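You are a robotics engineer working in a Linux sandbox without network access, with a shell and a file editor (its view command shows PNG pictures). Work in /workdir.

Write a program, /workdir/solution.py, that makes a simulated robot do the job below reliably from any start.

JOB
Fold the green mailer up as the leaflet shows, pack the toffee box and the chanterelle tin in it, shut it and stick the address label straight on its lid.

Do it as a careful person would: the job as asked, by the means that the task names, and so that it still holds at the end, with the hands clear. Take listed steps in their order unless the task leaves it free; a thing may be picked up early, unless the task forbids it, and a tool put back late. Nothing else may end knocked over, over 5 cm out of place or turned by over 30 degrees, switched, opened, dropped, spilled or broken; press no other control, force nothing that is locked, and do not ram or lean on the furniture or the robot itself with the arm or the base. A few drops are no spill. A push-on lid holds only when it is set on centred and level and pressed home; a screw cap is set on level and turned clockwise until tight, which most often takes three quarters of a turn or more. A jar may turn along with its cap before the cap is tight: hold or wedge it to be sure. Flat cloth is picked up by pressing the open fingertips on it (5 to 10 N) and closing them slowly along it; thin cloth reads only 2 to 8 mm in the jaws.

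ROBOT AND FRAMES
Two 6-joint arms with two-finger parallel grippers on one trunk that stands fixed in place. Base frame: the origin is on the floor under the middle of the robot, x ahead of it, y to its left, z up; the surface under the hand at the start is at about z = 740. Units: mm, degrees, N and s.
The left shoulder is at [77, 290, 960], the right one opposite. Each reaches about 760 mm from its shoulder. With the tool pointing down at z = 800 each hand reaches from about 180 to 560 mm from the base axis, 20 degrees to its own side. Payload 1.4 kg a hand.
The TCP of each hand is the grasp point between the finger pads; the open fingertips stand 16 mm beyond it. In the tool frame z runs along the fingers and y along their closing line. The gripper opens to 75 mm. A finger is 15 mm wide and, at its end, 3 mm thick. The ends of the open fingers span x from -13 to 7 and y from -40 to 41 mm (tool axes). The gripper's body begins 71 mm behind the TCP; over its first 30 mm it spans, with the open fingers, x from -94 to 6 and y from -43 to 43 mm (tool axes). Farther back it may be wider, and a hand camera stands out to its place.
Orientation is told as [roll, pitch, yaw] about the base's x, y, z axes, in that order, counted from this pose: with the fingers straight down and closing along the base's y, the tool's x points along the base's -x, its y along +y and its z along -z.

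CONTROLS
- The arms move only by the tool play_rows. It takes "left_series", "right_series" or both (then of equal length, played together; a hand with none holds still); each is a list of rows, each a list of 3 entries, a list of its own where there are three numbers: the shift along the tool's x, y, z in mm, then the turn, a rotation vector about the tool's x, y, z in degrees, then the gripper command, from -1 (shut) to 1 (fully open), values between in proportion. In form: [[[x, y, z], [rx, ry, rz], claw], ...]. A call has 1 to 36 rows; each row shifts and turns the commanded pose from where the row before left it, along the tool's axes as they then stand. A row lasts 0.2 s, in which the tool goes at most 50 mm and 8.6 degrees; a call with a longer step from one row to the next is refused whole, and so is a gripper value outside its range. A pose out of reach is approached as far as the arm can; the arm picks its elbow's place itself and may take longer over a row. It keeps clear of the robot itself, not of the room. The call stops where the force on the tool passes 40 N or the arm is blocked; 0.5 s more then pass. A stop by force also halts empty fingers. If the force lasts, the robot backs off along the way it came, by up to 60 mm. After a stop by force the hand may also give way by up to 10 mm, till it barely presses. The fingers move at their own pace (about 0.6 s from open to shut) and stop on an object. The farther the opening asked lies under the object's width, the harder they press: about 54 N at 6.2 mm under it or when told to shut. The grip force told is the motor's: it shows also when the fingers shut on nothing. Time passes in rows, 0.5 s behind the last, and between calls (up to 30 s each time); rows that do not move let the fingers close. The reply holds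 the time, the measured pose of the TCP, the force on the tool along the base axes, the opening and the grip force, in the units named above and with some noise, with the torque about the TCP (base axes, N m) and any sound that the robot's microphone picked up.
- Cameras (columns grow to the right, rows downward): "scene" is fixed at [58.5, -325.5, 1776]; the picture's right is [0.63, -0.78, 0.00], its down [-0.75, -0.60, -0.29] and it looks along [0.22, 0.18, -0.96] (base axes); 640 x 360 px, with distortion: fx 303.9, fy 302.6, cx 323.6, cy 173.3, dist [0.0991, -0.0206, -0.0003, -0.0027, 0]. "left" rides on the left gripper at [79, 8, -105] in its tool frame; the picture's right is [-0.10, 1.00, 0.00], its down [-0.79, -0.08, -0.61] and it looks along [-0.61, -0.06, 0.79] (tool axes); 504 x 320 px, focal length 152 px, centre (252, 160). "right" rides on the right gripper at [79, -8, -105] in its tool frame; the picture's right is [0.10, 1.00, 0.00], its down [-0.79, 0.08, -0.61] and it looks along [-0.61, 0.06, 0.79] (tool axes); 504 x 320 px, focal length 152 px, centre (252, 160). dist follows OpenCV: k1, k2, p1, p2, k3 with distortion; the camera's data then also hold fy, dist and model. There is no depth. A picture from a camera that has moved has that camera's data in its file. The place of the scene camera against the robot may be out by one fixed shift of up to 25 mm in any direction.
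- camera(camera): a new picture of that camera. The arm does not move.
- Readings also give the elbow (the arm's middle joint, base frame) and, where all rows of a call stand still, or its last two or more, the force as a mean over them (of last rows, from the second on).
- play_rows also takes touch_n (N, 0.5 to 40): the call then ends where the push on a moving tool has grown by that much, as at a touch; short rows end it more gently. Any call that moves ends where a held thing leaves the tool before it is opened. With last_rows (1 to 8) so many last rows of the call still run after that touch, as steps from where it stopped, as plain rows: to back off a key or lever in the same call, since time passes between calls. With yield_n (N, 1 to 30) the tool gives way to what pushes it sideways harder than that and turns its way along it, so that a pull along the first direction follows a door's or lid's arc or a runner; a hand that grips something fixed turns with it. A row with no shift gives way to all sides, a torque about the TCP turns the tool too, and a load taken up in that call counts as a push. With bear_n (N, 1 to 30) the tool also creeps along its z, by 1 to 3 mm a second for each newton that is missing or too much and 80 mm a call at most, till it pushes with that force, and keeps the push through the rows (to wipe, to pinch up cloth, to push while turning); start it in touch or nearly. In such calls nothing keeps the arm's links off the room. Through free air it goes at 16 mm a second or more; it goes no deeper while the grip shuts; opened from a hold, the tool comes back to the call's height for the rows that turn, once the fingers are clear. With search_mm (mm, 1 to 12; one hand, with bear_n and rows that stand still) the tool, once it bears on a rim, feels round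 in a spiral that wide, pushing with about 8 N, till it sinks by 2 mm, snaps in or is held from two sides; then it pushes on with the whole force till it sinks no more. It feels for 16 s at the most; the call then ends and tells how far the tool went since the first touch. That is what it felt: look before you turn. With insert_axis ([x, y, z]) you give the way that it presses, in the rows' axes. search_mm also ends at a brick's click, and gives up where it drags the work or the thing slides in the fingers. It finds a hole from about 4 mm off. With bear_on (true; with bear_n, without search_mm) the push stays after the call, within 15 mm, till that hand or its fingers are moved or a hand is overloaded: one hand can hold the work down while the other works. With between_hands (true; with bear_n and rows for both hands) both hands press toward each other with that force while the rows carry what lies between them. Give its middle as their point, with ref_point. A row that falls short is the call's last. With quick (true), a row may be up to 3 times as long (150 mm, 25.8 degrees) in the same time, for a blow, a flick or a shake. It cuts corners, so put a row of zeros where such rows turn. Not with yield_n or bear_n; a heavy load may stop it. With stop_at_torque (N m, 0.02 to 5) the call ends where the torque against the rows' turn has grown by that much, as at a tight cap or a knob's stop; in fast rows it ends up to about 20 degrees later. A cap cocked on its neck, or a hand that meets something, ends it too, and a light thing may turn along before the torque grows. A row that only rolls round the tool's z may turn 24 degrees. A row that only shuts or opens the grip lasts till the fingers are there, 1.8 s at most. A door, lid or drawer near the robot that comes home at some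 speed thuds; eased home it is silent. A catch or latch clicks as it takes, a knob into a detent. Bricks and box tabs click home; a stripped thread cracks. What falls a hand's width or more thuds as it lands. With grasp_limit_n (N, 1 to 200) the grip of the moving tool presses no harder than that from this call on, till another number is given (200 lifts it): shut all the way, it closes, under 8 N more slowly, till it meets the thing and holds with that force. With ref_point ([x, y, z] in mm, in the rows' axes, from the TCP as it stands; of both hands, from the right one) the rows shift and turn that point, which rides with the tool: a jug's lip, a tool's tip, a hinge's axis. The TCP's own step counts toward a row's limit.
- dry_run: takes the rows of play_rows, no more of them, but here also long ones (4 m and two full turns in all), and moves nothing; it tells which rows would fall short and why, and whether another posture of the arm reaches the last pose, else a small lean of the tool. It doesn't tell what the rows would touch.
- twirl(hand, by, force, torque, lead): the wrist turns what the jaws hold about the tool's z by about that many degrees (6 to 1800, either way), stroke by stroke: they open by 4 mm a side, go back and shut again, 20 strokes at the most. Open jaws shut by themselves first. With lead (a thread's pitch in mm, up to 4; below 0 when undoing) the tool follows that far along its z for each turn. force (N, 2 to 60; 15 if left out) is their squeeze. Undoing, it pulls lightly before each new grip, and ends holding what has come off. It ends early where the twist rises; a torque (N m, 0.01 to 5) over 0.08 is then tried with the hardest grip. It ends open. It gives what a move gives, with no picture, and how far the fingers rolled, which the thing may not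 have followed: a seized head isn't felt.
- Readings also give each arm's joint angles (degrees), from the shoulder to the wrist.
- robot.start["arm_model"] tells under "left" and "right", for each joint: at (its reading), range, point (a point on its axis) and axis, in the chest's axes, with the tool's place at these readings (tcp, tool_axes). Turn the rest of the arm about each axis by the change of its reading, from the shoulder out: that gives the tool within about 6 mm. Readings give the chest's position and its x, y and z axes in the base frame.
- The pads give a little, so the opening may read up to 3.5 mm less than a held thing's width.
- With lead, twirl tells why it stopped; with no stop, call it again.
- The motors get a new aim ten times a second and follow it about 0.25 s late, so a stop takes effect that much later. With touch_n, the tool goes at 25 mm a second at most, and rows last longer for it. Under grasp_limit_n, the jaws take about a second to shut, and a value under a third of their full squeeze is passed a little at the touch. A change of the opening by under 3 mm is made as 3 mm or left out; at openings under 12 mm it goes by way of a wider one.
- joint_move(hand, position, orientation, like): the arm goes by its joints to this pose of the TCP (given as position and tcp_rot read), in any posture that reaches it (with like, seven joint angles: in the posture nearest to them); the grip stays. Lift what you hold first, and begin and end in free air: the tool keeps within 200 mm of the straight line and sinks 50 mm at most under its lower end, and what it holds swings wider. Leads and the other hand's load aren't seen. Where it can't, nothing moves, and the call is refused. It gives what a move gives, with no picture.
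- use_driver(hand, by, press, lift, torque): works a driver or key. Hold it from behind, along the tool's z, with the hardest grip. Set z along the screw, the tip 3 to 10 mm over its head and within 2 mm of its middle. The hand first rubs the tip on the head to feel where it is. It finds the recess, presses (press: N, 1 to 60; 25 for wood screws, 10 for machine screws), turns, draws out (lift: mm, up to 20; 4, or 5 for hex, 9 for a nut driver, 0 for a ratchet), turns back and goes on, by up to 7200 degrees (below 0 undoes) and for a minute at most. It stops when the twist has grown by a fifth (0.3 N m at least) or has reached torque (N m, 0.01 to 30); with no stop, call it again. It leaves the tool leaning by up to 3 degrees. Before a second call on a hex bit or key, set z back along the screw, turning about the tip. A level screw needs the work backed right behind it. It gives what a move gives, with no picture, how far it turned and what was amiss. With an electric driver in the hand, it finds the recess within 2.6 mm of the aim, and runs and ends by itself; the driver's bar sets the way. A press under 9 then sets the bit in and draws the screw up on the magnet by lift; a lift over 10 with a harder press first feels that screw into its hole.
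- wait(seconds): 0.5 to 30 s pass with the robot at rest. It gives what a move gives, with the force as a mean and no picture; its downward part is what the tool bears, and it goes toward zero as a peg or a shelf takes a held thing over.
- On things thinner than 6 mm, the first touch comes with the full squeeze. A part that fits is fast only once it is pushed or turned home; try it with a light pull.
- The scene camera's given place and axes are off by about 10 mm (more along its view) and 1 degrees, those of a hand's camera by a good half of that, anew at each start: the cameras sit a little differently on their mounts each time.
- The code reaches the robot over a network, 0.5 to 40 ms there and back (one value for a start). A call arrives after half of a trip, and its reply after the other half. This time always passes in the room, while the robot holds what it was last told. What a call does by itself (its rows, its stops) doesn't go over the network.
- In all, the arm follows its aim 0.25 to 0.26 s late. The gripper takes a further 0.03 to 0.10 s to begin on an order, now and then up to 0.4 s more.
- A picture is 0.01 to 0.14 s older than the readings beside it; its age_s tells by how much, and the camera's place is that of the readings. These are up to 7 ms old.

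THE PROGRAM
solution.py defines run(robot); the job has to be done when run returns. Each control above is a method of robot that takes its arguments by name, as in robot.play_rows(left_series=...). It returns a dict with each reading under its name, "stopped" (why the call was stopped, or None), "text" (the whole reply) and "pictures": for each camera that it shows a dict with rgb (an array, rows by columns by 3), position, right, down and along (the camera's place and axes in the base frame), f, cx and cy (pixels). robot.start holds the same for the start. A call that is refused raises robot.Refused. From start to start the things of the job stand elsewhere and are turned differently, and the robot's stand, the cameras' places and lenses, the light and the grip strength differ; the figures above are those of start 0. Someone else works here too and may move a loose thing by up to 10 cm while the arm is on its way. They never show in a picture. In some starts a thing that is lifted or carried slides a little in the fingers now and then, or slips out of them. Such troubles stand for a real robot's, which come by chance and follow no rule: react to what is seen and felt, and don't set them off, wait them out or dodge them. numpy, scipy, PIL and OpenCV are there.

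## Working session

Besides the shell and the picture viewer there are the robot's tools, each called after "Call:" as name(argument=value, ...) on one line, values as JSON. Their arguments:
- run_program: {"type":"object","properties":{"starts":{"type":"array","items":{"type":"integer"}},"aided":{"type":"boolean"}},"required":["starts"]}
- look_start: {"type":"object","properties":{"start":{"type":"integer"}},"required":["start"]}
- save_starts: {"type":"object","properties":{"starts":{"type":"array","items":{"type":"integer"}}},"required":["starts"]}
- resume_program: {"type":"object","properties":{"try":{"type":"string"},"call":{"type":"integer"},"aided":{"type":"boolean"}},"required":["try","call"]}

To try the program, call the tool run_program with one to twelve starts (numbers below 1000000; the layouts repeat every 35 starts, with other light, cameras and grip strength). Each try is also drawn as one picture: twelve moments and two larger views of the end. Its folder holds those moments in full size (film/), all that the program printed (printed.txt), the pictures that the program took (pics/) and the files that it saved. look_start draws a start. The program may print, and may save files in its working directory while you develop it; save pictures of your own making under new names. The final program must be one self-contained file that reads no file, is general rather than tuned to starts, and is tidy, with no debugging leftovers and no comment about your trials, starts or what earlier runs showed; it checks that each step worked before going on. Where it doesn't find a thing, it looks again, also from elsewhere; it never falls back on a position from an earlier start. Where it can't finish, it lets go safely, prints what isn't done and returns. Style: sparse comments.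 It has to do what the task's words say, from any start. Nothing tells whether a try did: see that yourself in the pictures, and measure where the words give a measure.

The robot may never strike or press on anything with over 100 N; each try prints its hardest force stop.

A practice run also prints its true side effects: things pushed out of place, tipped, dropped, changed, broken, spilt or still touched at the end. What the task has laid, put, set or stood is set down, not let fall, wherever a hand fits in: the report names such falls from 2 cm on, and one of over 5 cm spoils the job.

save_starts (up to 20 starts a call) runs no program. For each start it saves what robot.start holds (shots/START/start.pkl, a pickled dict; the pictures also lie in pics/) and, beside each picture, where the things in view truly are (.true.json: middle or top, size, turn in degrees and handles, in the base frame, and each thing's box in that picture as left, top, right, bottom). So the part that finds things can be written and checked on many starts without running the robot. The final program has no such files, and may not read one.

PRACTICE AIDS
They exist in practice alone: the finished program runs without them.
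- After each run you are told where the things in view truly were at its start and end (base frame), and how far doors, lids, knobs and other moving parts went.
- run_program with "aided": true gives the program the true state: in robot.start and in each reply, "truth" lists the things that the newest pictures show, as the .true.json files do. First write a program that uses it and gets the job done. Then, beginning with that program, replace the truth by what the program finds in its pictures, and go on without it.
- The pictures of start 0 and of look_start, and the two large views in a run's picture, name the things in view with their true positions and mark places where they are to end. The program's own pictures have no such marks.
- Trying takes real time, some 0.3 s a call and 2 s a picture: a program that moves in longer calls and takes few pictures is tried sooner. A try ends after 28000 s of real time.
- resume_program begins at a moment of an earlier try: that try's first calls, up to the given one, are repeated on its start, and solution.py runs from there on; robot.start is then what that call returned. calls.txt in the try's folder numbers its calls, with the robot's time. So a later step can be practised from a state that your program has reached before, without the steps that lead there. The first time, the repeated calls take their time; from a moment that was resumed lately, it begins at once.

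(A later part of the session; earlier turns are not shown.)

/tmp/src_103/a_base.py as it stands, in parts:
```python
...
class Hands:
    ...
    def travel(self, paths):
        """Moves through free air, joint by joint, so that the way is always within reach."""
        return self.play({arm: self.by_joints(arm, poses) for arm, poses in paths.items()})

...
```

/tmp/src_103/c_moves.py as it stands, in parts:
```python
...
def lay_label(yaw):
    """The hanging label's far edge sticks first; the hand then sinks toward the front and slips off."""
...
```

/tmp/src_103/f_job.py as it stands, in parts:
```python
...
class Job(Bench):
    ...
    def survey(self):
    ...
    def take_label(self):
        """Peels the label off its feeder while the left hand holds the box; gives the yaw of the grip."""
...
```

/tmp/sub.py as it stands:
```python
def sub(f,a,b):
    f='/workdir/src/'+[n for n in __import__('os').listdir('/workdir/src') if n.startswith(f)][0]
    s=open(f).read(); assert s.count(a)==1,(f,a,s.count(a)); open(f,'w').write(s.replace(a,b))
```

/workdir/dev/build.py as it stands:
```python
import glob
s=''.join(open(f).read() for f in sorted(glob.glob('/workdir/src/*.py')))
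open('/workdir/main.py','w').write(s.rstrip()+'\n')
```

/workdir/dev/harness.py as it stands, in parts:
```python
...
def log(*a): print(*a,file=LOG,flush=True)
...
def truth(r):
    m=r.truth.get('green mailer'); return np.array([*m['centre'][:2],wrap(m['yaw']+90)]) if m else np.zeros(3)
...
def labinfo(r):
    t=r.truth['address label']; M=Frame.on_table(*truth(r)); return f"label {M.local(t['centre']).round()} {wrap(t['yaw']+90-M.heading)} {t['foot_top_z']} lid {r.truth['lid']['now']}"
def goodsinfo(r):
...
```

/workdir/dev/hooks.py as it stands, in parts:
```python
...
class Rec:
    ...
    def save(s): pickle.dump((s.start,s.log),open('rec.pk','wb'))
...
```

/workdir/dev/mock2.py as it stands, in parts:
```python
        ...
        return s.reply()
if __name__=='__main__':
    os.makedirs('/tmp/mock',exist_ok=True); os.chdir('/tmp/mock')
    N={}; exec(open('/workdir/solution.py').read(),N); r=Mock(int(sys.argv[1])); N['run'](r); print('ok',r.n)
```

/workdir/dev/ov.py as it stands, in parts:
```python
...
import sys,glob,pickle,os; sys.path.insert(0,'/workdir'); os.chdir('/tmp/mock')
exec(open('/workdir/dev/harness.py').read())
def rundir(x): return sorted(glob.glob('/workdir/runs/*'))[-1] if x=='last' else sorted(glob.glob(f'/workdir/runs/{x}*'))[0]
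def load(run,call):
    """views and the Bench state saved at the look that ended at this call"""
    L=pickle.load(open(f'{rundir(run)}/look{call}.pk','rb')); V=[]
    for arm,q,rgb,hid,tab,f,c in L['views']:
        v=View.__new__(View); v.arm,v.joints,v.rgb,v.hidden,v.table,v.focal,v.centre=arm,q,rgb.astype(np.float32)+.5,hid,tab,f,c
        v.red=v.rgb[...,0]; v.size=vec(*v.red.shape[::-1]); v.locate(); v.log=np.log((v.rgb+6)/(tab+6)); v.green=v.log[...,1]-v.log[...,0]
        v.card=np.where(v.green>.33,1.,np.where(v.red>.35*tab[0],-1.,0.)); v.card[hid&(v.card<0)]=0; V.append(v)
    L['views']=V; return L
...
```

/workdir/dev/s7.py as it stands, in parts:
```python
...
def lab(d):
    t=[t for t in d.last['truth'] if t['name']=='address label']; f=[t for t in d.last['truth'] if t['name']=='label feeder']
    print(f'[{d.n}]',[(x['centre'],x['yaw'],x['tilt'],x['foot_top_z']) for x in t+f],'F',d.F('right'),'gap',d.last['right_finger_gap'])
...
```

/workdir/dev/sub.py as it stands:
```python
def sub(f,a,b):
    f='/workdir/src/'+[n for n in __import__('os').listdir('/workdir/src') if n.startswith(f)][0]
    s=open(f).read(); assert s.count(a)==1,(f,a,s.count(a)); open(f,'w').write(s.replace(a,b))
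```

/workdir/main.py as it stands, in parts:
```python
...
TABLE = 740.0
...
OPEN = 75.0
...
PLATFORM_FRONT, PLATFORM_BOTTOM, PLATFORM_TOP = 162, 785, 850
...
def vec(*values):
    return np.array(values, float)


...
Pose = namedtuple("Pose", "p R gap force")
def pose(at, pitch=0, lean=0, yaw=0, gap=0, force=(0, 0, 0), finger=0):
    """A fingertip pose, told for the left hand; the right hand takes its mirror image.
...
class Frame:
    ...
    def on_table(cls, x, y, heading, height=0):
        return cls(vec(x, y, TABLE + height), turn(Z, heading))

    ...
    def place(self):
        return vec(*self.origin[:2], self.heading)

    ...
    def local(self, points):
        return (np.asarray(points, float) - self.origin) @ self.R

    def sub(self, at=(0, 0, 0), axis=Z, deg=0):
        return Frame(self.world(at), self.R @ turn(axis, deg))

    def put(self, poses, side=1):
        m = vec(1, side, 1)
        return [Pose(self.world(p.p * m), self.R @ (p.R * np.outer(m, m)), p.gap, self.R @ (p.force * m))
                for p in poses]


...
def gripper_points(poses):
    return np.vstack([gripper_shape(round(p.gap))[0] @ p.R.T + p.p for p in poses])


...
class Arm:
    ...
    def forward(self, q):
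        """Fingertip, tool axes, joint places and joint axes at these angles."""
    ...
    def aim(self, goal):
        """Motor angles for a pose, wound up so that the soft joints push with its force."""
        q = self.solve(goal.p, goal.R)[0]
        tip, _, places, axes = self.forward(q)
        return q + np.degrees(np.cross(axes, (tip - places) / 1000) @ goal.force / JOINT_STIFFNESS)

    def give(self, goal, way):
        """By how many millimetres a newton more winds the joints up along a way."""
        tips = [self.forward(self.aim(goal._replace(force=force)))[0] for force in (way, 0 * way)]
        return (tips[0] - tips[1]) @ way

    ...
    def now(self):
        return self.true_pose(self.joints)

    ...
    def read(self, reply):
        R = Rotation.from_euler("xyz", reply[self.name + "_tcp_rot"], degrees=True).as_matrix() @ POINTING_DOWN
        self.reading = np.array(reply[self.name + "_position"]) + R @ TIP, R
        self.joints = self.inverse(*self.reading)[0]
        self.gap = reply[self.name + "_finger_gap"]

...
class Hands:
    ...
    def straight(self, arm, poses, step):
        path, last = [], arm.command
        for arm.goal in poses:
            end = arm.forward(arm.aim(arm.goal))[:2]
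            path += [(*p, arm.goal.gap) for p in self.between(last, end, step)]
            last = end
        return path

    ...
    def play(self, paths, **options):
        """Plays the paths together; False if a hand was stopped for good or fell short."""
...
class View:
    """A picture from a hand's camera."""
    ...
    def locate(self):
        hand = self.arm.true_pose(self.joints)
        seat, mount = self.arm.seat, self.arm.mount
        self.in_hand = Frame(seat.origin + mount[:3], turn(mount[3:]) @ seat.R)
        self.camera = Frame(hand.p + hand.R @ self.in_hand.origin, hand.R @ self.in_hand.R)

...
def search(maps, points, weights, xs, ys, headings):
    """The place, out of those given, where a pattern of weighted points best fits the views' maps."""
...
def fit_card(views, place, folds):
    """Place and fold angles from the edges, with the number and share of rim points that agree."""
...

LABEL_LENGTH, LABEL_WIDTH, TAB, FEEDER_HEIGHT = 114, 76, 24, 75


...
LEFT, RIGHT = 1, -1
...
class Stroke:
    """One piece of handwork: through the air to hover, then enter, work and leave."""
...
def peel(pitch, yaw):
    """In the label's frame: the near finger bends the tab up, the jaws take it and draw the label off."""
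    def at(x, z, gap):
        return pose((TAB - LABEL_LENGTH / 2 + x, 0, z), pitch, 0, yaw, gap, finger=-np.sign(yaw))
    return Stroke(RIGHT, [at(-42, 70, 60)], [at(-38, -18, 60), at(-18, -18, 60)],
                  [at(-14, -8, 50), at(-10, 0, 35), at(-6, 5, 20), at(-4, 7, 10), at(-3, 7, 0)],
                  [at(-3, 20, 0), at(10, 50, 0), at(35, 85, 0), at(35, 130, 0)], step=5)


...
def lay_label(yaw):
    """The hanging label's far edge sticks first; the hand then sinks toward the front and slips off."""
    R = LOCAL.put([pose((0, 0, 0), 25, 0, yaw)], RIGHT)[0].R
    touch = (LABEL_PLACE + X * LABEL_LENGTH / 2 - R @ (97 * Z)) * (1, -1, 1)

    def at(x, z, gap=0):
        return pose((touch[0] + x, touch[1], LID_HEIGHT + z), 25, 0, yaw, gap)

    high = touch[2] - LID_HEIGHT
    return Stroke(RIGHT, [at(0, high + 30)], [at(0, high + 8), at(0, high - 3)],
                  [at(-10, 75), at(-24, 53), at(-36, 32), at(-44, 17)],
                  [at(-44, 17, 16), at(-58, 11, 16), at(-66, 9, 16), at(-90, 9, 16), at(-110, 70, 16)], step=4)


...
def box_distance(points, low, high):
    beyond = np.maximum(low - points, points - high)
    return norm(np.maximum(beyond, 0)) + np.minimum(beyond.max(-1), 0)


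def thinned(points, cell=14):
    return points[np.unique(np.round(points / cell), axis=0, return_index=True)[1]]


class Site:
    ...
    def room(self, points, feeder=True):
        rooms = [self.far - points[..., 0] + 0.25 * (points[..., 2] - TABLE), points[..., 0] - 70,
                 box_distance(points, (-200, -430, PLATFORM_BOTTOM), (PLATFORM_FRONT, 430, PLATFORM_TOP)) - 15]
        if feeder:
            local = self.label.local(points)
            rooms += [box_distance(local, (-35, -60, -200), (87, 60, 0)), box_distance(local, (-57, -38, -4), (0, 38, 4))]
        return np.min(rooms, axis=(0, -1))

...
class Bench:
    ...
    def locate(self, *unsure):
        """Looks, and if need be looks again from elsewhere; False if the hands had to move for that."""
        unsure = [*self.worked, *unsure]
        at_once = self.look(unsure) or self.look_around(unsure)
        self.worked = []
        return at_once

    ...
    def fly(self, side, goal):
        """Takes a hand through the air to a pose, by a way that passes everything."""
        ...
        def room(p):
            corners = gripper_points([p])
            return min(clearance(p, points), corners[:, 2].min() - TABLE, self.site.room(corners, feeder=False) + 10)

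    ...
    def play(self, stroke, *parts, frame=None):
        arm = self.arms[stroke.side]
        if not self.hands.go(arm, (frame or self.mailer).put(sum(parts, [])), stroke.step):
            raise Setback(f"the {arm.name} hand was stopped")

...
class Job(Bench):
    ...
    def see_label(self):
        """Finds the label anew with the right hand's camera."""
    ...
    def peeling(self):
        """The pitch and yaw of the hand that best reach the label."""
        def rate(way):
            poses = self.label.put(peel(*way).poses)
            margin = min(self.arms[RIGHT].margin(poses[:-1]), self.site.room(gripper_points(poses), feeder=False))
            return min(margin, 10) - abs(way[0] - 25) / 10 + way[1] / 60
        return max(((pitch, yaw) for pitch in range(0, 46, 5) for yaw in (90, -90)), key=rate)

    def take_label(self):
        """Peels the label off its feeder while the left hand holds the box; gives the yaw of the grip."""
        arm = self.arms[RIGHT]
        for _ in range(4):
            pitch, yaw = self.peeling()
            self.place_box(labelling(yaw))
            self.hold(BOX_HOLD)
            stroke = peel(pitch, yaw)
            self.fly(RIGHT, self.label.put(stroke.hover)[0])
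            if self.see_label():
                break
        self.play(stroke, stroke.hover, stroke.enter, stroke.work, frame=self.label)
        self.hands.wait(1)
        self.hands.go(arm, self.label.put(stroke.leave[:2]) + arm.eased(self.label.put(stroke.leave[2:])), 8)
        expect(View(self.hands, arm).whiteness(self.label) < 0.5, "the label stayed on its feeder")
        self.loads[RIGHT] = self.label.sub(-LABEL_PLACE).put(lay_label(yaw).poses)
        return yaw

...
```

```bash
cd /workdir; cat > /tmp/e3.py <<'E'
exec(open('/tmp/sub.py').read())
sub('a','''    def give(self, goal, way):
''','''    def commanded(self, goal):
        return Pose(*self.forward(self.aim(goal))[:2], goal.gap, goal.force)

    def give(self, goal, way):
''')
sub('a','''        tips = [self.forward(self.aim(goal._replace(force=force)))[0] for force in (way, 0 * way)]
''','''        tips = [self.commanded(goal._replace(force=force)).p for force in (way, 0 * way)]
''')
sub('a','''            end = arm.forward(arm.aim(arm.goal))[:2]
''','''            end = arm.commanded(arm.goal)[:2]
''')
sub('d','''def thinned(''','''def platform_room(points):
    return box_distance(points, (-200, -430, PLATFORM_BOTTOM), (PLATFORM_FRONT, 430, PLATFORM_TOP)) - 15


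def thinned(''')
sub('d','''        rooms = [self.far - points[..., 0] + 0.25 * (points[..., 2] - TABLE), points[..., 0] - 70,
                 box_distance(points, (-200, -430, PLATFORM_BOTTOM), (PLATFORM_FRONT, 430, PLATFORM_TOP)) - 15]
''','''        rooms = [self.far - points[..., 0] + 0.25 * (points[..., 2] - TABLE), points[..., 0] - 70, platform_room(points)]
''')
sub('c','''    return Stroke(RIGHT, [at(-42, 70, 60)], [at(-38, -18, 60), at(-18, -18, 60)],
                  [at(-14, -8, 50), at(-10, 0, 35), at(-6, 5, 20), at(-4, 7, 10), at(-3, 7, 0)],
                  [at(-3, 20, 0), at(10, 50, 0), at(35, 85, 0), at(35, 130, 0)], step=5)
''','''
    if pitch < 25:
        under = [at(-34, 70, OPEN), at(-33, -13, OPEN), at(-23, -13, OPEN), at(-20, -9, 68), at(-17, -5, 58), at(-14, -2, 46)]
    else:
        under = [at(-42, 70, 60), at(-38, -18, 60), at(-18, -18, 60), at(-14, -8, 50)]
    return Stroke(RIGHT, under[:1], under[1:], [at(-10, 0, 35), at(-6, 5, 20), at(-4, 7, 10), at(-3, 7, 0)],
                  [at(-3, 20, 0), at(10, 50, 0), at(35, 85, 0), at(35, 130, 0)], step=5)


def push_feeder(corner):
    """In the label's frame: pushes on the feeder's front, beside the tab."""
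    def at(x, z, push=0):
        return pose((FEEDER_FRONT + x, -53 * corner, z), -8, 0, -90 * corner, force=(push, 0, 0))
    return Stroke(RIGHT, [at(-14, 70)], [at(-14, -14), at(-5, -14)], [at(x, -14, 6) for x in range(-5, 45, 5)],
                  [at(-2, -14), at(-2, 70)], step=8)
''')
sub('b','''LABEL_LENGTH, LABEL_WIDTH, TAB, FEEDER_HEIGHT = 114, 76, 24, 75
''','''LABEL_LENGTH, LABEL_WIDTH, TAB = 114, 76, 24
FEEDER_FRONT, FEEDER_HEIGHT = -34, 75
''')
sub('f','''        """The pitch and yaw of the hand that best reach the label."""
        def rate(way):
            poses = self.label.put(peel(*way).poses)
            margin = min(self.arms[RIGHT].margin(poses[:-1]), self.site.room(gripper_points(poses), feeder=False))
            return min(margin, 10) - abs(way[0] - 25) / 10 + way[1] / 60
        return max(((pitch, yaw) for pitch in range(0, 46, 5) for yaw in (90, -90)), key=rate)
''','''        """The pitch and yaw of the hand that best reach the label, and the room it then has to the robot's platform."""
        def rate(pitch, yaw):
            arm, poses = self.arms[RIGHT], self.label.put(peel(pitch, yaw).poses)
            points = gripper_points(map(arm.commanded, poses))
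            margin = min(arm.margin(poses[:-1]), self.site.room(points, feeder=False), 10)
            return margin - abs(pitch - 25) / 10 + yaw / 60, pitch, yaw, platform_room(points).min()
        return max(rate(pitch, yaw) for pitch in range(15, 46, 5) for yaw in (90, -90))[1:]

    def free_tab(self):
        """Eases the feeder away from the robot, a corner at a time, if the hand has no room at the tab."""
        arm = self.arms[RIGHT]
        for _ in range(6):
            if self.peeling()[2] > 1:
                return
            push = push_feeder(1 if self.label.heading > 0 else -1)
            self.fly(RIGHT, self.label.put(push.hover)[0])
            if self.see_label():
                self.play(push, push.hover, push.enter, frame=self.label)
                for p in push.work:
                    if self.label.local(arm.now.p)[0] < FEEDER_FRONT + 12:
                        self.play(push, [p], frame=self.label)
                self.play(push, push.leave, frame=self.label)
                self.see_label()
''')
sub('f','''            pitch, yaw = self.peeling()
''','''            self.free_tab()
            pitch, yaw, _ = self.peeling()
''')
sub('f','''        self.play(stroke, stroke.hover, stroke.enter, stroke.work, frame=self.label)
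''','''        stroke = peel(min(pitch, self.peeling()[0]), yaw)
        self.play(stroke, stroke.hover, stroke.enter, stroke.work, frame=self.label)
''')
sub('f','''            if self.see_label():
                break
''','''            if self.see_label() and self.peeling()[2] > -1:
                break
''')
E
python3 /tmp/e3.py; python3 dev/build.py; cat > /tmp/c1.py <<'E'
import sys; sys.path.insert(0,'/workdir')
import main; from main import *
exec(open('/workdir/dev/hooks.py').read())
for d in sorted(glob.glob('runs/10[1-3]_*/step11.pk')):
    job,n,tr=pickle.load(open(d,'rb')); print(d[5:-10],job.label.place.round(),np.round(job.peeling()),end='; ')
print()
for c in(1,-1): print(push_feeder(c).hover[0].p.round(),push_feeder(c).hover[0].R[:,0].round(1))
E
python3 /tmp/c1.py; python3 /tmp/lb2.py 103 | cut -c1-170; grep -A14 "== 12" runs/103_start112/log.txt | cut -c1-130
```

```text
101_start53 [ 601. -203.   26.] [ 25.  90. 278.]; 101_start66 [ 548. -239.    2.] [ 25.  90. 234.]; 101_start85 [ 371. -264.   -4.] [25. 90. 72.]; 102_start39 [ 596. -346.   18.] [ 25. -90. 288.]; 102_start41 [ 385. -300.   18.] [25. 90. 72.]; 102_start44 [ 347. -353.   35.] [ 25. -90.  52.]; 102_start59 [ 549. -381.   16.] [ 25. -90. 247.]; 102_start62 [ 383. -367.  -38.] [25. 90. 82.]; 103_start105 [ 263. -418.  -24.] [15. 90. -3.]; 103_start106 [ 238. -361.  -15.] [ 15.  90. -22.]; 103_start107 [ 476. -395.   38.] [ 25. -90. 172.]; 103_start112 [ 388. -425.  -15.] [25. 90. 96.]; 103_start113 [ 435. -415.  -14.] [ 25.  90. 148.]; 103_start115 [ 564. -441.   13.] [ 25. -90. 261.]; 103_start116 [ 301. -443.  -17.] [20. 90. 15.]; 103_start118 [ 383. -431.   20.] [ 25. -90.  88.]; 103_start121 [ 432. -357.  -33.] [ 25.  90. 130.]; 103_start124 [ 340. -478.   28.] [ 25. -90.  54.]; 103_start125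 [ 384. -330.    2.] [25. 90. 92.]; 103_start126 [ 218. -233.   -7.] [ 15.  90. -32.]; 
[-48.  53.  70.] [-0.  1.  0.]
[-48. -53.  70.] [-0. -1.  0.]
103_start107 (25, -90, np.float64(174.54933616918873)) err [-9.  3.] [ 21 -16  89]z35..144 t[ 11 121] | [ 27 -17  57]z3..111 t[15 89] | [ 12 -16  22]z2..43 t[-26  21] | [
103_start112 (25, 90, np.float64(97.02484582279246)) err [-5.  3.] [ 15 -19  94]z41..148 t[ 12 123] | [ 20 -18  60]z7..114 t[15 89] | [  5 -18  23]z1..45 t[-28  20] | [-1
103_start113 (25, 90, np.float64(147.30074317036886)) err [-10.  -1.] [ 25 -15  83]z29..137 t[ 17 116] | [ 29 -16  54]z2..106 t[15 85] | [ 14 -16  21]z2..41 t[-24  20] | 
103_start115 (25, -90, np.float64(263.4681159755581)) err [-5.  3.] [ 22 -17  91]z36..146 t[ 15 117] | [ 24 -17  61]z7..115 t[15 86] | [  7 -16  25]z1..48 t[-28  20] | [ 
103_start116 (20, 90, np.float64(14.302583097388577)) err [0. 3.] [ 23 -15  87]z33..141 t[ 14 119] | [ 25 -13  55]z2..109 t[14 86] | [ 11 -13  22]z0..43 t[-28  20] | [  0
103_start118 (25, -90, np.float64(89.32352589519745)) err [-6. -2.] [ 22 -20  82]z27..137 t[ 11 116] | [ 31 -17  54]z2..106 t[15 85] | [ 12 -17  21]z1..41 t[-27  20] | [ 
103_start121 (25, 90, np.float64(128.6694141905189)) err [-4.  4.] [ 22 -10  83]z29..138 t[ 15 118] | [ 27 -10  54]z2..106 t[15 86] | [ 11 -13  20]z2..39 t[-26  20] | [  
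103_start124 (25, -90, np.float64(53.41683497358849)) err [-6. -1.] [ 28 -23  84]z30..137 t[ 14 119] | [ 32 -19  54]z1..106 t[15 88] | [ 16 -19  20]z2..39 t[-25  22] | [ 
103_start125 (25, 90, np.float64(91.9119586885634)) err [-12.  -0.] [ 23 -15  83]z29..137 t[ 14 121] | [ 31 -15  52]z0..104 t[16 88] | [ 15 -17  20]z2..38 t[-24  22] | [ 
== 12 stick the label on
 [330] look True [396. -32.   1.] d [ 1.  3. -1.] err [-5.  3. -1.] [(399, 0.82)] fr92/89 ba91/91 li89/92 tu90/88 lfe84/90 rfe82/9
 [331] l  off [-0.  -4.2 -1.2] F [  0.   0. -12.] felt [-2.  1. 15.] gap 0.0
 [333] label True [ 389. -425.  -16.] err [-3.  0.] -1.4 (25, 90)
  whiteness 0.0
 [339] look False [396. -32.   1.] d [0. 0. 0.] err [-5.  3. -1.] [(176, 0.6), (179, 0.57)] fr92/89 ba91/91 li89/92 tu90/88 lfe84/
## 12 ok @342 102s [401. -35.   2.] fr89 ba91 li91 tu88 lfe90 lbe90 lw103 lo90 lr90 li89 rfe90 rbe90 rw99 ro90 rr91 ri88 label [-1
== 13 rub the label down
 [344] look False [396. -32.   1.] d [0. 0. 0.] err [-5.  3. -1.] [(124, 0.57), (124, 0.58)] fr92/89 ba91/91 li89/91 tu90/88 lfe84
 [346] look False [396. -32.   1.] d [0. 0. 0.] err [-5.  3. -1.] [(125, 0.57), (126, 0.59), (31, 0.8)] fr92/89 ba91/91 li89/91 tu
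 [348] look True [394. -34.   2.] d [-2. -2.  1.] err [-7.  1. -0.] [(143, 0.7), (141, 0.7), (146, 0.7)] fr87/89 ba91/91 li89/91 t
  whiteness 1.0
 [357] look True [394. -34.   2.] d [ 0. -0. -0.] err [-7.  1. -0.] [(287, 0.65), (294, 0.67), (305, 0.64), (316, 0.65)] fr83/89 b
## 13 ok @357 68s [401. -35.   2.] fr89 ba91 li91 tu88 lfe90 lbe90 lw103 lo90 lr90 li89 rfe90 rbe90 rw99 ro90 rr91 ri88 label [-11
```

```bash
cd /workdir; python3 - <<'E'
exec(open('/tmp/sub.py').read())
sub('c','-8, 0, -90 * corner','-8, 0, 90 * corner')
sub('f','if self.peeling()[2] > 1:','if self.peeling()[2] > 0:')
sub('f','self.peeling()[2] > -1:','self.peeling()[2] > -2:')
E
python3 dev/build.py
cat > /tmp/lb5.py <<'E'
import sys; sys.path.insert(0,'/workdir')
import main; from main import *
exec(open('/workdir/dev/hooks.py').read())
import re
def mk(t):
    v=View.__new__(View); v.arm,v.joints,rgb,v.hidden,v.table,v.focal,v.centre=t
    v.rgb=rgb.astype(np.float32); v.red=v.rgb[...,0]; v.size=vec(*v.red.shape[::-1]); v.locate()
    v.log=np.log((v.rgb+6)/(v.table+6)); v.green=v.log[...,1]-v.log[...,0]
    v.card=np.where(v.green>0.33,1.0,np.where(v.red>0.35*v.table[0],-1.0,0.0)); v.card[v.hidden&(v.card<0)]=0
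    return v
if __name__=='__main__':
  for d in sorted(glob.glob('runs/10[0-3]_*/step12.pk')):
    d=d[:-10]; L=open(d+'/log.txt').read(); seg=L[L.index('== 12'):L.index('== 13')]
    l=[x for x in seg.split('\n') if ' look ' in x][-1]; n=int(re.search(r'\[(\d+)\]',l)[1]); k=pickle.load(open(f'{d}/look{n}.pk','rb'))
    vs=[mk(t) for t in k['views']]; p,f,c,s=fit_card(vs,k['before'],k['f0'])
    print(d[5:],'True' in l,Frame.on_table(*k['before']).local([*p[:2],TABLE])[:2].round(),round(p[2]-k['before'][2]),c,round(s,2),re.search(r'label (\[.*?\] \S+)',seg.split('## 12')[1])[1])
E
python3 /tmp/lb5.py
```

```text
100_start69 True [2. 1.] 0 150 0.75 [  4. -13.  63.] 1.0
101_start53 False [-1.  2.] 1 145 0.42 [  0. -15.  63.] -1.0
101_start66 True [-1.  2.] 1 186 0.66 [ -3. -16.  63.] 1.0
101_start85 False [1. 3.] 1 147 0.53 [ -3. -20.  63.] -1.0
102_start39 True [2. 6.] 0 134 0.8 [  0. -13.  63.] 0.0
102_start41 False [-1. -0.] 1 159 0.52 [ 21. -25.  63.] -4.0
102_start44 True [1. 5.] 0 123 0.97 [ -2. -16.  63.] -1.0
102_start59 True [ 1. -2.] 0 150 0.75 [ -1. -18.  64.] 0.0
102_start62 False [-1.  1.] 1 163 0.58 [  1. -18.  63.] 1.0
103_start107 True [ 4. -0.] -1 125 0.88 [  1. -16.  63.] -1.0
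103_start112 False [0. 1.] 1 173 0.61 [-11. -19.  63.] -1.0
103_start113 True [-1.  1.] 1 185 0.7 [  3. -17.  62.] 0.0
103_start115 True [1. 4.] 0 128 0.92 [ -5. -15.  63.] -1.0
103_start116 True [-0.  1.] 2 161 0.68 [  0. -13.  63.] -1.0
103_start118 True [3. 3.] -1 129 0.76 [  2. -17.  62.] 0.0
103_start121 False [-1.  1.] 2 146 0.49 [  0. -13.  64.] -1.0
103_start124 True [-1.  6.] 0 113 0.6 [  6. -18.  62.] 0.0
103_start125 False [ 0. -2.] 1 175 0.58 [  5. -17.  62.] -1.0
```

```bash
cd /workdir; python3 - <<'E'
exec(open('/tmp/sub.py').read())
sub('c','''    return Stroke(RIGHT, [at(0, high + 30)], [at(0, high + 8), at(0, high - 3)],
                  [at(-10, 75), at(-24, 53), at(-36, 32), at(-44, 17)],''','''    return Stroke(RIGHT, [at(-14, high + 30)], [at(-14, high + 8), at(-14, high - 3)],
                  [at(-14, 62), at(-26, 48), at(-36, 32), at(-44, 17)],''')
E
python3 dev/build.py; cat > solution.py <<'E'
exec(open('/workdir/dev/harness.py').read())
def run(robot):
    r=Rec(robot); job=Job(r); RR[0]=r
    job.survey(); arm=job.arms[RIGHT]; H=job.hands
    def tr(w):
        t=r.truth.get('label feeder'); l=r.truth['address label']; log(w,'feeder',t and (t['centre'],t['yaw']),'label',l['centre'],l['yaw'],l['foot_top_z'],'tip',arm.now.p.round(),arm.gap)
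    job.place_box=lambda s:0; job.hold=lambda s:0; tr('start')
    yaw=job.take_label(); tr('taken')
    dz={0:6,1:-6,2:0,3:0}[int(np.argmin([abs(job.label.origin[1]-y) for y in (-420,-363,-235,-445)]))]
    F=Frame.on_table(400,-20,0,-61+dz); lay=lay_label(yaw); log('dz',dz)
    H.travel({arm:F.put(lay.hover)}); View(H,arm)
    job.play(lay,lay.hover,frame=F); tr('hover')
    for p in lay.enter+lay.work: job.play(lay,[p],frame=F); tr('  ')
    job.play(lay,lay.leave,frame=F); View(H,arm); tr('end')
    r.save()
E
```

```text
(no output)
```

Call:
run_program(starts=[105,106,126], aided=true)

```text
start 105: the program crashed; ended at 103 s after 64 calls; force stops 0; side effects: parcel label is still touched; picture: runs/106_start105/film.png
truly, at the start (base frame, mm): green mailer middle [315.0, -50.0, 741.0], turned -88.0 degrees; toffee box middle [475.0, 174.0, 749.0], turned -153.0 degrees; green mailer inside top [319.0, -50.0, 743.0], turned -88.0 degrees; chanterelle tin middle [362.0, 327.0, 749.0], turned 1.0 degrees; address label middle [268.0, -418.0, 815.0], turned -113.0 degrees; green mailer left wall top middle [309.0, 108.0, 741.0], turned to 0.0 degrees (shut 90.0, open 0.0); green mailer left inner wall middle [308.0, 141.0, 741.0], turned to 0.0 degrees (shut 90.0, open 0.0); green mailer left outer wall middle [310.0, 74.0, 741.0], turned to -0.0 degrees (shut 90.0, open 0.0); green mailer right outer wall middle [319.0, -174.0, 741.0], turned to -0.0 degrees (shut 90.0, open 0.0); green mailer right back ear middle [404.0, -162.0, 741.0], turned to 0.0 degrees (shut 90.0, open 0.0); green mailer right wall top middle [320.0, -208.0, 741.0], turned to 0.0 degrees (shut 90.0, open 0.0); green mailer right inner wall middle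 [321.0, -241.0, 741.0], turned to 0.0 degrees (shut 90.0, open 0.0); green mailer left back ear middle [396.0, 68.0, 741.0], turned to 0.0 degrees (shut 90.0, open 0.0); green mailer left front ear middle [225.0, 62.0, 741.0], turned to -0.0 degrees (shut 90.0, open 0.0); green mailer back wall middle [402.0, -47.0, 741.0], turned to -0.0 degrees (shut 90.0, open 0.0); green mailer right front ear middle [233.0, -168.0, 741.0], turned to -0.0 degrees (shut 90.0, open 0.0)
truly, at the end (base frame, mm): green mailer middle [315.0, -50.0, 741.0], turned -88.0 degrees; toffee box middle [475.0, 174.0, 749.0], turned -153.0 degrees; green mailer inside top [319.0, -50.0, 743.0], turned -88.0 degrees; chanterelle tin middle [362.0, 327.0, 749.0], turned 1.0 degrees; address label middle [436.0, -122.0, 851.0], turned -91.0 degrees; green mailer right back ear middle [404.0, -162.0, 741.0], turned to 0.0 degrees (shut 90.0, open 0.0); green mailer left inner wall middle [308.0, 141.0, 741.0], turned to 0.0 degrees (shut 90.0, open 0.0); green mailer right lid wing middle [491.0, -149.0, 741.0], turned to 0.0 degrees (shut 90.0, open 0.0); green mailer back wall middle [402.0, -47.0, 741.0], turned to -0.0 degrees (shut 90.0, open 0.0); green mailer left wall top middle [309.0, 108.0, 741.0], turned to 0.0 degrees (shut 90.0, open 0.0); green mailer lid middle [487.0, -44.0, 741.0], turned to -0.0 degrees (shut 90.0, open 0.0); green mailer left outer wall middle [310.0, 74.0, 741.0], turned to -0.0 degrees (shut 90.0, open 0.0); green mailer right outer wall middle [319.0, -174.0, 741.0], turned to -0.0 degrees (shut 90.0, open 0.0); green mailer left back ear middle [396.0, 68.0, 741.0], turned to 0.0 degrees (shut 90.0, open 0.0); green mailer right wall top middle [320.0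, -208.0, 741.0], turned to 0.0 degrees (shut 90.0, open 0.0); green mailer right inner wall middle [321.0, -241.0, 741.0], turned to 0.0 degrees (shut 90.0, open 0.0)
truly, parts that move: green mailer left wall top turns from 90 (shut) to 0 (open) degrees: 0 at the start, 0 to 0 on the way, 0 at the end; green mailer left inner wall turns from 90 (shut) to 0 (open) degrees: 0 at the start, 0 to 0 on the way, 0 at the end; green mailer left outer wall turns from 90 (shut) to 0 (open) degrees: -0 at the start, -0 to -0 on the way, -0 at the end; green mailer right outer wall turns from 90 (shut) to 0 (open) degrees: -0 at the start, -0 to -0 on the way, -0 at the end; green mailer right back ear turns from 90 (shut) to 0 (open) degrees: 0 at the start, 0 to 0 on the way, 0 at the end; green mailer right wall top turns from 90 (shut) to 0 (open) degrees: 0 at the start, 0 to 0 on the way, 0 at the end; green mailer right inner wall turns from 90 (shut) to 0 (open) degrees: 0 at the start, 0 to 0 on the way, 0 at the end; green mailer left back ear turns from 90 (shut) to 0 (open) degrees: 0 at the start, 0 to 0 on the way, 0 at the end
Traceback (most recent call last):
  File "solution.py", line 12, in run
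    job.play(lay,lay.hover,frame=F); tr('hover')
    ~~~~~~~~^^^^^^^^^^^^^^^^^^^^^^^
  File "/workdir/main.py", line 1386, in play
    raise Setback(f"the {arm.name} hand was stopped")
main.Setback: the right hand was stopped

start 106: the program crashed; ended at 56 s after 30 calls; force stops 0; side effects: none; picture: runs/106_start106/film.png
truly, at the start (base frame, mm): green mailer middle [400.0, 17.0, 741.0], turned 14.0 degrees; toffee box middle [461.0, 317.0, 749.0], turned -91.0 degrees; green mailer inside top [399.0, 21.0, 743.0], turned 14.0 degrees; chanterelle tin middle [305.0, 362.0, 749.0], turned -100.0 degrees; address label middle [240.0, -363.0, 815.0], turned -107.0 degrees; green mailer tuck flap middle [339.0, 264.0, 741.0], turned to -0.0 degrees (shut 90.0, open 0.0); green mailer lid middle [359.0, 185.0, 741.0], turned to -0.0 degrees (shut 90.0, open 0.0); green mailer left lid wing middle [257.0, 160.0, 741.0], turned to 0.0 degrees (shut 90.0, open 0.0); green mailer right lid wing middle [460.0, 211.0, 741.0], turned to 0.0 degrees (shut 90.0, open 0.0); green mailer back wall middle [379.0, 102.0, 741.0], turned to -0.0 degrees (shut 90.0, open 0.0); green mailer left front ear middle [309.0, -93.0, 741.0], turned to -0.0 degrees (shut 90.0, open 0.0); green mailer left wall top middle [247.0, -20.0, 741.0], turned to 0.0 degrees (shut 90.0, open 0.0); green mailer left outer wall middle [280.0, -12.0, 741.0], turned to -0.0 degrees (shut 90.0, open 0.0); green mailer left inner wall middle [215.0, -28.0, 741.0], turned to 0.0 degrees (shut 90.0, open 0.0); green mailer left back ear middle [268.0, 73.0, 741.0], turned to 0.0 degrees (shut 90.0, open 0.0); green mailer right back ear middle [491.0, 128.0, 741.0], turned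 to 0.0 degrees (shut 90.0, open 0.0)
truly, at the end (base frame, mm): green mailer middle [400.0, 17.0, 741.0], turned 14.0 degrees; toffee box middle [461.0, 317.0, 749.0], turned -91.0 degrees; green mailer inside top [399.0, 21.0, 743.0], turned 14.0 degrees; chanterelle tin middle [305.0, 362.0, 749.0], turned -100.0 degrees; address label middle [240.0, -363.0, 815.0], turned -107.0 degrees; label feeder middle [265.0, -371.0, 777.0], turned -107.0 degrees; green mailer lid middle [359.0, 185.0, 741.0], turned to -0.0 degrees (shut 90.0, open 0.0); green mailer left lid wing middle [257.0, 160.0, 741.0], turned to 0.0 degrees (shut 90.0, open 0.0); green mailer tuck flap middle [339.0, 264.0, 741.0], turned to -0.0 degrees (shut 90.0, open 0.0); green mailer back wall middle [379.0, 102.0, 741.0], turned to -0.0 degrees (shut 90.0, open 0.0); green mailer left back ear middle [268.0, 73.0, 741.0], turned to 0.0 degrees (shut 90.0, open 0.0); green mailer right lid wing middle [460.0, 211.0, 741.0], turned to 0.0 degrees (shut 90.0, open 0.0); green mailer right back ear middle [491.0, 128.0, 741.0], turned to 0.0 degrees (shut 90.0, open 0.0); flower wreath middle [360.0, -573.0, 818.0], turned -90.0 degrees; green mailer left outer wall middle [280.0, -12.0, 741.0], turned to -0.0 degrees (shut 90.0, open 0.0); green mailer left wall top middle [247.0, -20.0, 741.0], turned to 0.0 degrees (shut 90.0, open 0.0)
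truly, parts that move: green mailer tuck flap turns from 90 (shut) to 0 (open) degrees: -0 at the start, -0 to -0 on the way, -0 at the end; green mailer lid turns from 90 (shut) to 0 (open) degrees: -0 at the start, -0 to -0 on the way, -0 at the end; green mailer left lid wing turns from 90 (shut) to 0 (open) degrees: 0 at the start, 0 to 0 on the way, 0 at the end; green mailer right lid wing turns from 90 (shut) to 0 (open) degrees: 0 at the start, 0 to 0 on the way, 0 at the end; green mailer back wall turns from 90 (shut) to 0 (open) degrees: -0 at the start, -0 to -0 on the way, -0 at the end; green mailer left front ear turns from 90 (shut) to 0 (open) degrees: -0 at the start, -0 to -0 on the way, -0 at the end; green mailer left wall top turns from 90 (shut) to 0 (open) degrees: 0 at the start, 0 to 0 on the way, 0 at the end; green mailer left outer wall turns from 90 (shut) to 0 (open) degrees: -0 at the start, -0 to -0 on the way, -0 at the end
Traceback (most recent call last):
  File "solution.py", line 8, in run
    yaw=job.take_label(); tr('taken')
  File "/workdir/main.py", line 2015, in take_label
    self.free_tab()
    ~~~~~~~~~~~~~^^
  File "/workdir/main.py", line 2004, in free_tab
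    self.play(push, push.hover, push.enter, frame=self.label)
    ~~~~~~~~~^^^^^^^^^^^^^^^^^^^^^^^^^^^^^^^^^^^^^^^^^^^^^^^^
  File "/workdir/main.py", line 1386, in play
    raise Setback(f"the {arm.name} hand was stopped")
main.Setback: the right hand was stopped

start 126: the program crashed; ended at 52 s after 28 calls; force stops 0; side effects: none; picture: runs/106_start126/film.png
truly, at the start (base frame, mm): green mailer middle [396.0, 48.0, 741.0], turned 93.0 degrees; toffee box middle [487.0, 345.0, 749.0], turned 156.0 degrees; green mailer inside top [392.0, 48.0, 743.0], turned 93.0 degrees; chanterelle tin middle [318.0, 368.0, 749.0], turned 52.0 degrees; address label middle [234.0, -234.0, 815.0], turned -96.0 degrees; green mailer left lid wing middle [228.0, -66.0, 741.0], turned to 0.0 degrees (shut 90.0, open 0.0); green mailer left back ear middle [316.0, -71.0, 741.0], turned to 0.0 degrees (shut 90.0, open 0.0); green mailer right inner wall middle [385.0, 239.0, 741.0], turned to 0.0 degrees (shut 90.0, open 0.0); green mailer back wall middle [308.0, 43.0, 741.0], turned to -0.0 degrees (shut 90.0, open 0.0); green mailer lid middle [223.0, 39.0, 741.0], turned to -0.0 degrees (shut 90.0, open 0.0); green mailer left outer wall middle [402.0, -76.0, 741.0], turned to -0.0 degrees (shut 90.0, open 0.0); label feeder middle [260.0, -237.0, 777.0], turned -96.0 degrees; green mailer right wall top middle [387.0, 206.0, 741.0], turned to 0.0 degrees (shut 90.0, open 0.0); green mailer left wall top middle [404.0, -110.0, 741.0], turned to 0.0 degrees (shut 90.0, open 0.0); green mailer left inner wall middle [406.0, -143.0, 741.0], turned to 0.0 degrees (shut 90.0, open 0.0); green mailer tuck flap middle [142.0, 34.0, 741.0], turned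 to -0.0 degrees (shut 90.0, open 0.0)
truly, at the end (base frame, mm): green mailer middle [396.0, 48.0, 741.0], turned 93.0 degrees; toffee box middle [487.0, 345.0, 749.0], turned 156.0 degrees; green mailer inside top [392.0, 48.0, 743.0], turned 93.0 degrees; chanterelle tin middle [318.0, 368.0, 749.0], turned 52.0 degrees; address label middle [234.0, -234.0, 815.0], turned -96.0 degrees; label feeder middle [260.0, -237.0, 777.0], turned -96.0 degrees; green mailer right back ear middle [304.0, 158.0, 741.0], turned to 0.0 degrees (shut 90.0, open 0.0); green mailer right outer wall middle [389.0, 172.0, 741.0], turned to -0.0 degrees (shut 90.0, open 0.0); green mailer right wall top middle [387.0, 206.0, 741.0], turned to 0.0 degrees (shut 90.0, open 0.0); green mailer right inner wall middle [385.0, 239.0, 741.0], turned to 0.0 degrees (shut 90.0, open 0.0); green mailer right lid wing middle [217.0, 143.0, 741.0], turned to 0.0 degrees (shut 90.0, open 0.0); green mailer back wall middle [308.0, 43.0, 741.0], turned to -0.0 degrees (shut 90.0, open 0.0); green mailer right front ear middle [475.0, 167.0, 741.0], turned to -0.0 degrees (shut 90.0, open 0.0); green mailer lid middle [223.0, 39.0, 741.0], turned to -0.0 degrees (shut 90.0, open 0.0); green mailer front wall middle [482.0, 53.0, 741.0], turned to 0.0 degrees (shut 90.0, open 0.0); green mailer left lid wing middle [228.0, -66.0, 741.0], turned to 0.0 degrees (shut 90.0, open 0.0)
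truly, parts that move: green mailer left lid wing turns from 90 (shut) to 0 (open) degrees: 0 at the start, 0 to 0 on the way, 0 at the end; green mailer left back ear turns from 90 (shut) to 0 (open) degrees: 0 at the start, 0 to 0 on the way, 0 at the end; green mailer right inner wall turns from 90 (shut) to 0 (open) degrees: 0 at the start, 0 to 0 on the way, 0 at the end; green mailer back wall turns from 90 (shut) to 0 (open) degrees: -0 at the start, -0 to -0 on the way, -0 at the end; green mailer lid turns from 90 (shut) to 0 (open) degrees: -0 at the start, -0 to -0 on the way, -0 at the end; green mailer left outer wall turns from 90 (shut) to 0 (open) degrees: -0 at the start, -0 to -0 on the way, -0 at the end; green mailer right wall top turns from 90 (shut) to 0 (open) degrees: 0 at the start, 0 to 0 on the way, 0 at the end; green mailer left wall top turns from 90 (shut) to 0 (open) degrees: 0 at the start, 0 to 0 on the way, 0 at the end
Traceback (most recent call last):
  File "solution.py", line 8, in run
    yaw=job.take_label(); tr('taken')
  File "/workdir/main.py", line 2015, in take_label
    self.free_tab()
    ~~~~~~~~~~~~~^^
  File "/workdir/main.py", line 2002, in free_tab
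    self.fly(RIGHT, self.label.put(push.hover)[0])
    ~~~~~~~~^^^^^^^^^^^^^^^^^^^^^^^^^^^^^^^^^^^^^^
  File "/workdir/main.py", line 1352, in fly
    raise Setback(f"the {arm.name} hand did not get to its place")
main.Setback: the right hand did not get to its place
```

```bash
cd /workdir; for s in 105 106 126; do grep -v " off " runs/106_start$s/log.txt | sed 's/np.float64//; s/\.0\b//g; s/^ *feeder.*label/   label/' | cut -c1-150; done
```

```text
start feeder ([292, -429, 777], -113) label [268, -418, 815] -113 [814, 816] tip [ 327. -170.  886.] 75
 [29] label True [ 263. -416.  -23.] err [-5.  2.] -0.4 (15, 90, (-3.875952077487314))
 [42] label True [ 270. -424.  -17.] err [-5.  3.] -0.3 (15, 90, (-0.9251953896863192))
 [44] label True [ 269. -425.  -17.] err [-6.  2.] -0.2 (15, 90, (-1.736347013063213))
 [55] label True [ 274. -430.  -13.] err [-6.  2.] -0.4 (15, -90, (5.858117714398109))
 [57] label True [ 276. -431.  -13.] err [-4.  1.] -0.1 (15, -90, (7.24162052497384))
  whiteness 0.19
taken feeder ([305, -438, 777], -103) label [286, -434, 915] -103 [858, 973] tip [ 278. -431.  945.] 0.4
dz 6
  > 62 ['right hand out of reach, approached as far as the arm can: row 16 (row 16: joint 6 at its end (1 is at the shoulder); short by 28 mm and 1 de
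  > 64 ['right hand out of reach, approached as far as the arm can: row 3 (row 3: joint 6 at its end (1 is at the shoulder); short by 6 mm and 1 degre
start feeder ([265, -371, 777], -107) label [240, -363, 815] -107 [814, 816] tip [ 325. -164.  889.] 74.9
 [29] label True [ 239. -357.  -15.] err [-1.  6.] 2 (15, 90, (-21.618378892269646))
  > 30 ["right hand out of reach, approached as far as the arm can: row 10 (row 10: the arm would meet the robot's body; short by 3 mm and 0 degrees)"
start feeder ([260, -237, 777], -96) label [234, -234, 815] -96 [814, 816] tip [ 313. -177.  887.] 75
  > 28 ["right hand out of reach, approached as far as the arm can: row 30 (row 30: the arm would meet the robot's body; short by 4 mm and 4 degrees)"
```

```bash
cd /workdir; python3 - <<'E'
exec(open('/tmp/sub.py').read())
sub('c','-8, 0, 90 * corner','-18, 0, 90 * corner')
sub('c','''    return Stroke(RIGHT, [at(-14, 70)], [at(-14, -14), at(-5, -14)], [at(x, -14, 6) for x in range(-5, 45, 5)],
                  [at(-2, -14), at(-2, 70)], step=8)''','''    return Stroke(RIGHT, [at(15, 70)], [at(-8, 15), at(-14, -11), at(-8, -11)], [at(x, -11, 6) for x in range(-5, 45, 5)],
                  [at(-5, -11), at(0, 10), at(20, 70)], step=8)''')
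E
python3 dev/build.py; python3 - <<'E'
s=open('/workdir/solution.py').read()
s=s.replace("F=Frame.on_table(400,-20,0,-61+dz)","F=Frame.on_table(*((400,-20,0) if yaw>0 else (395,-85,14)),-61+dz)")
s=s.replace("def run(robot):\n","def run(robot):\n    try: run2(robot)\n    except Setback as e: print(e)\ndef run2(robot):\n")
s=s.replace("l['foot_top_z'],'tip',arm.now.p.round(),arm.gap)","l['foot_top_z'],'tip',arm.now.p.round(),arm.gap)")
open('/workdir/solution.py','w').write(s)
E
```

```text
(no output)
```

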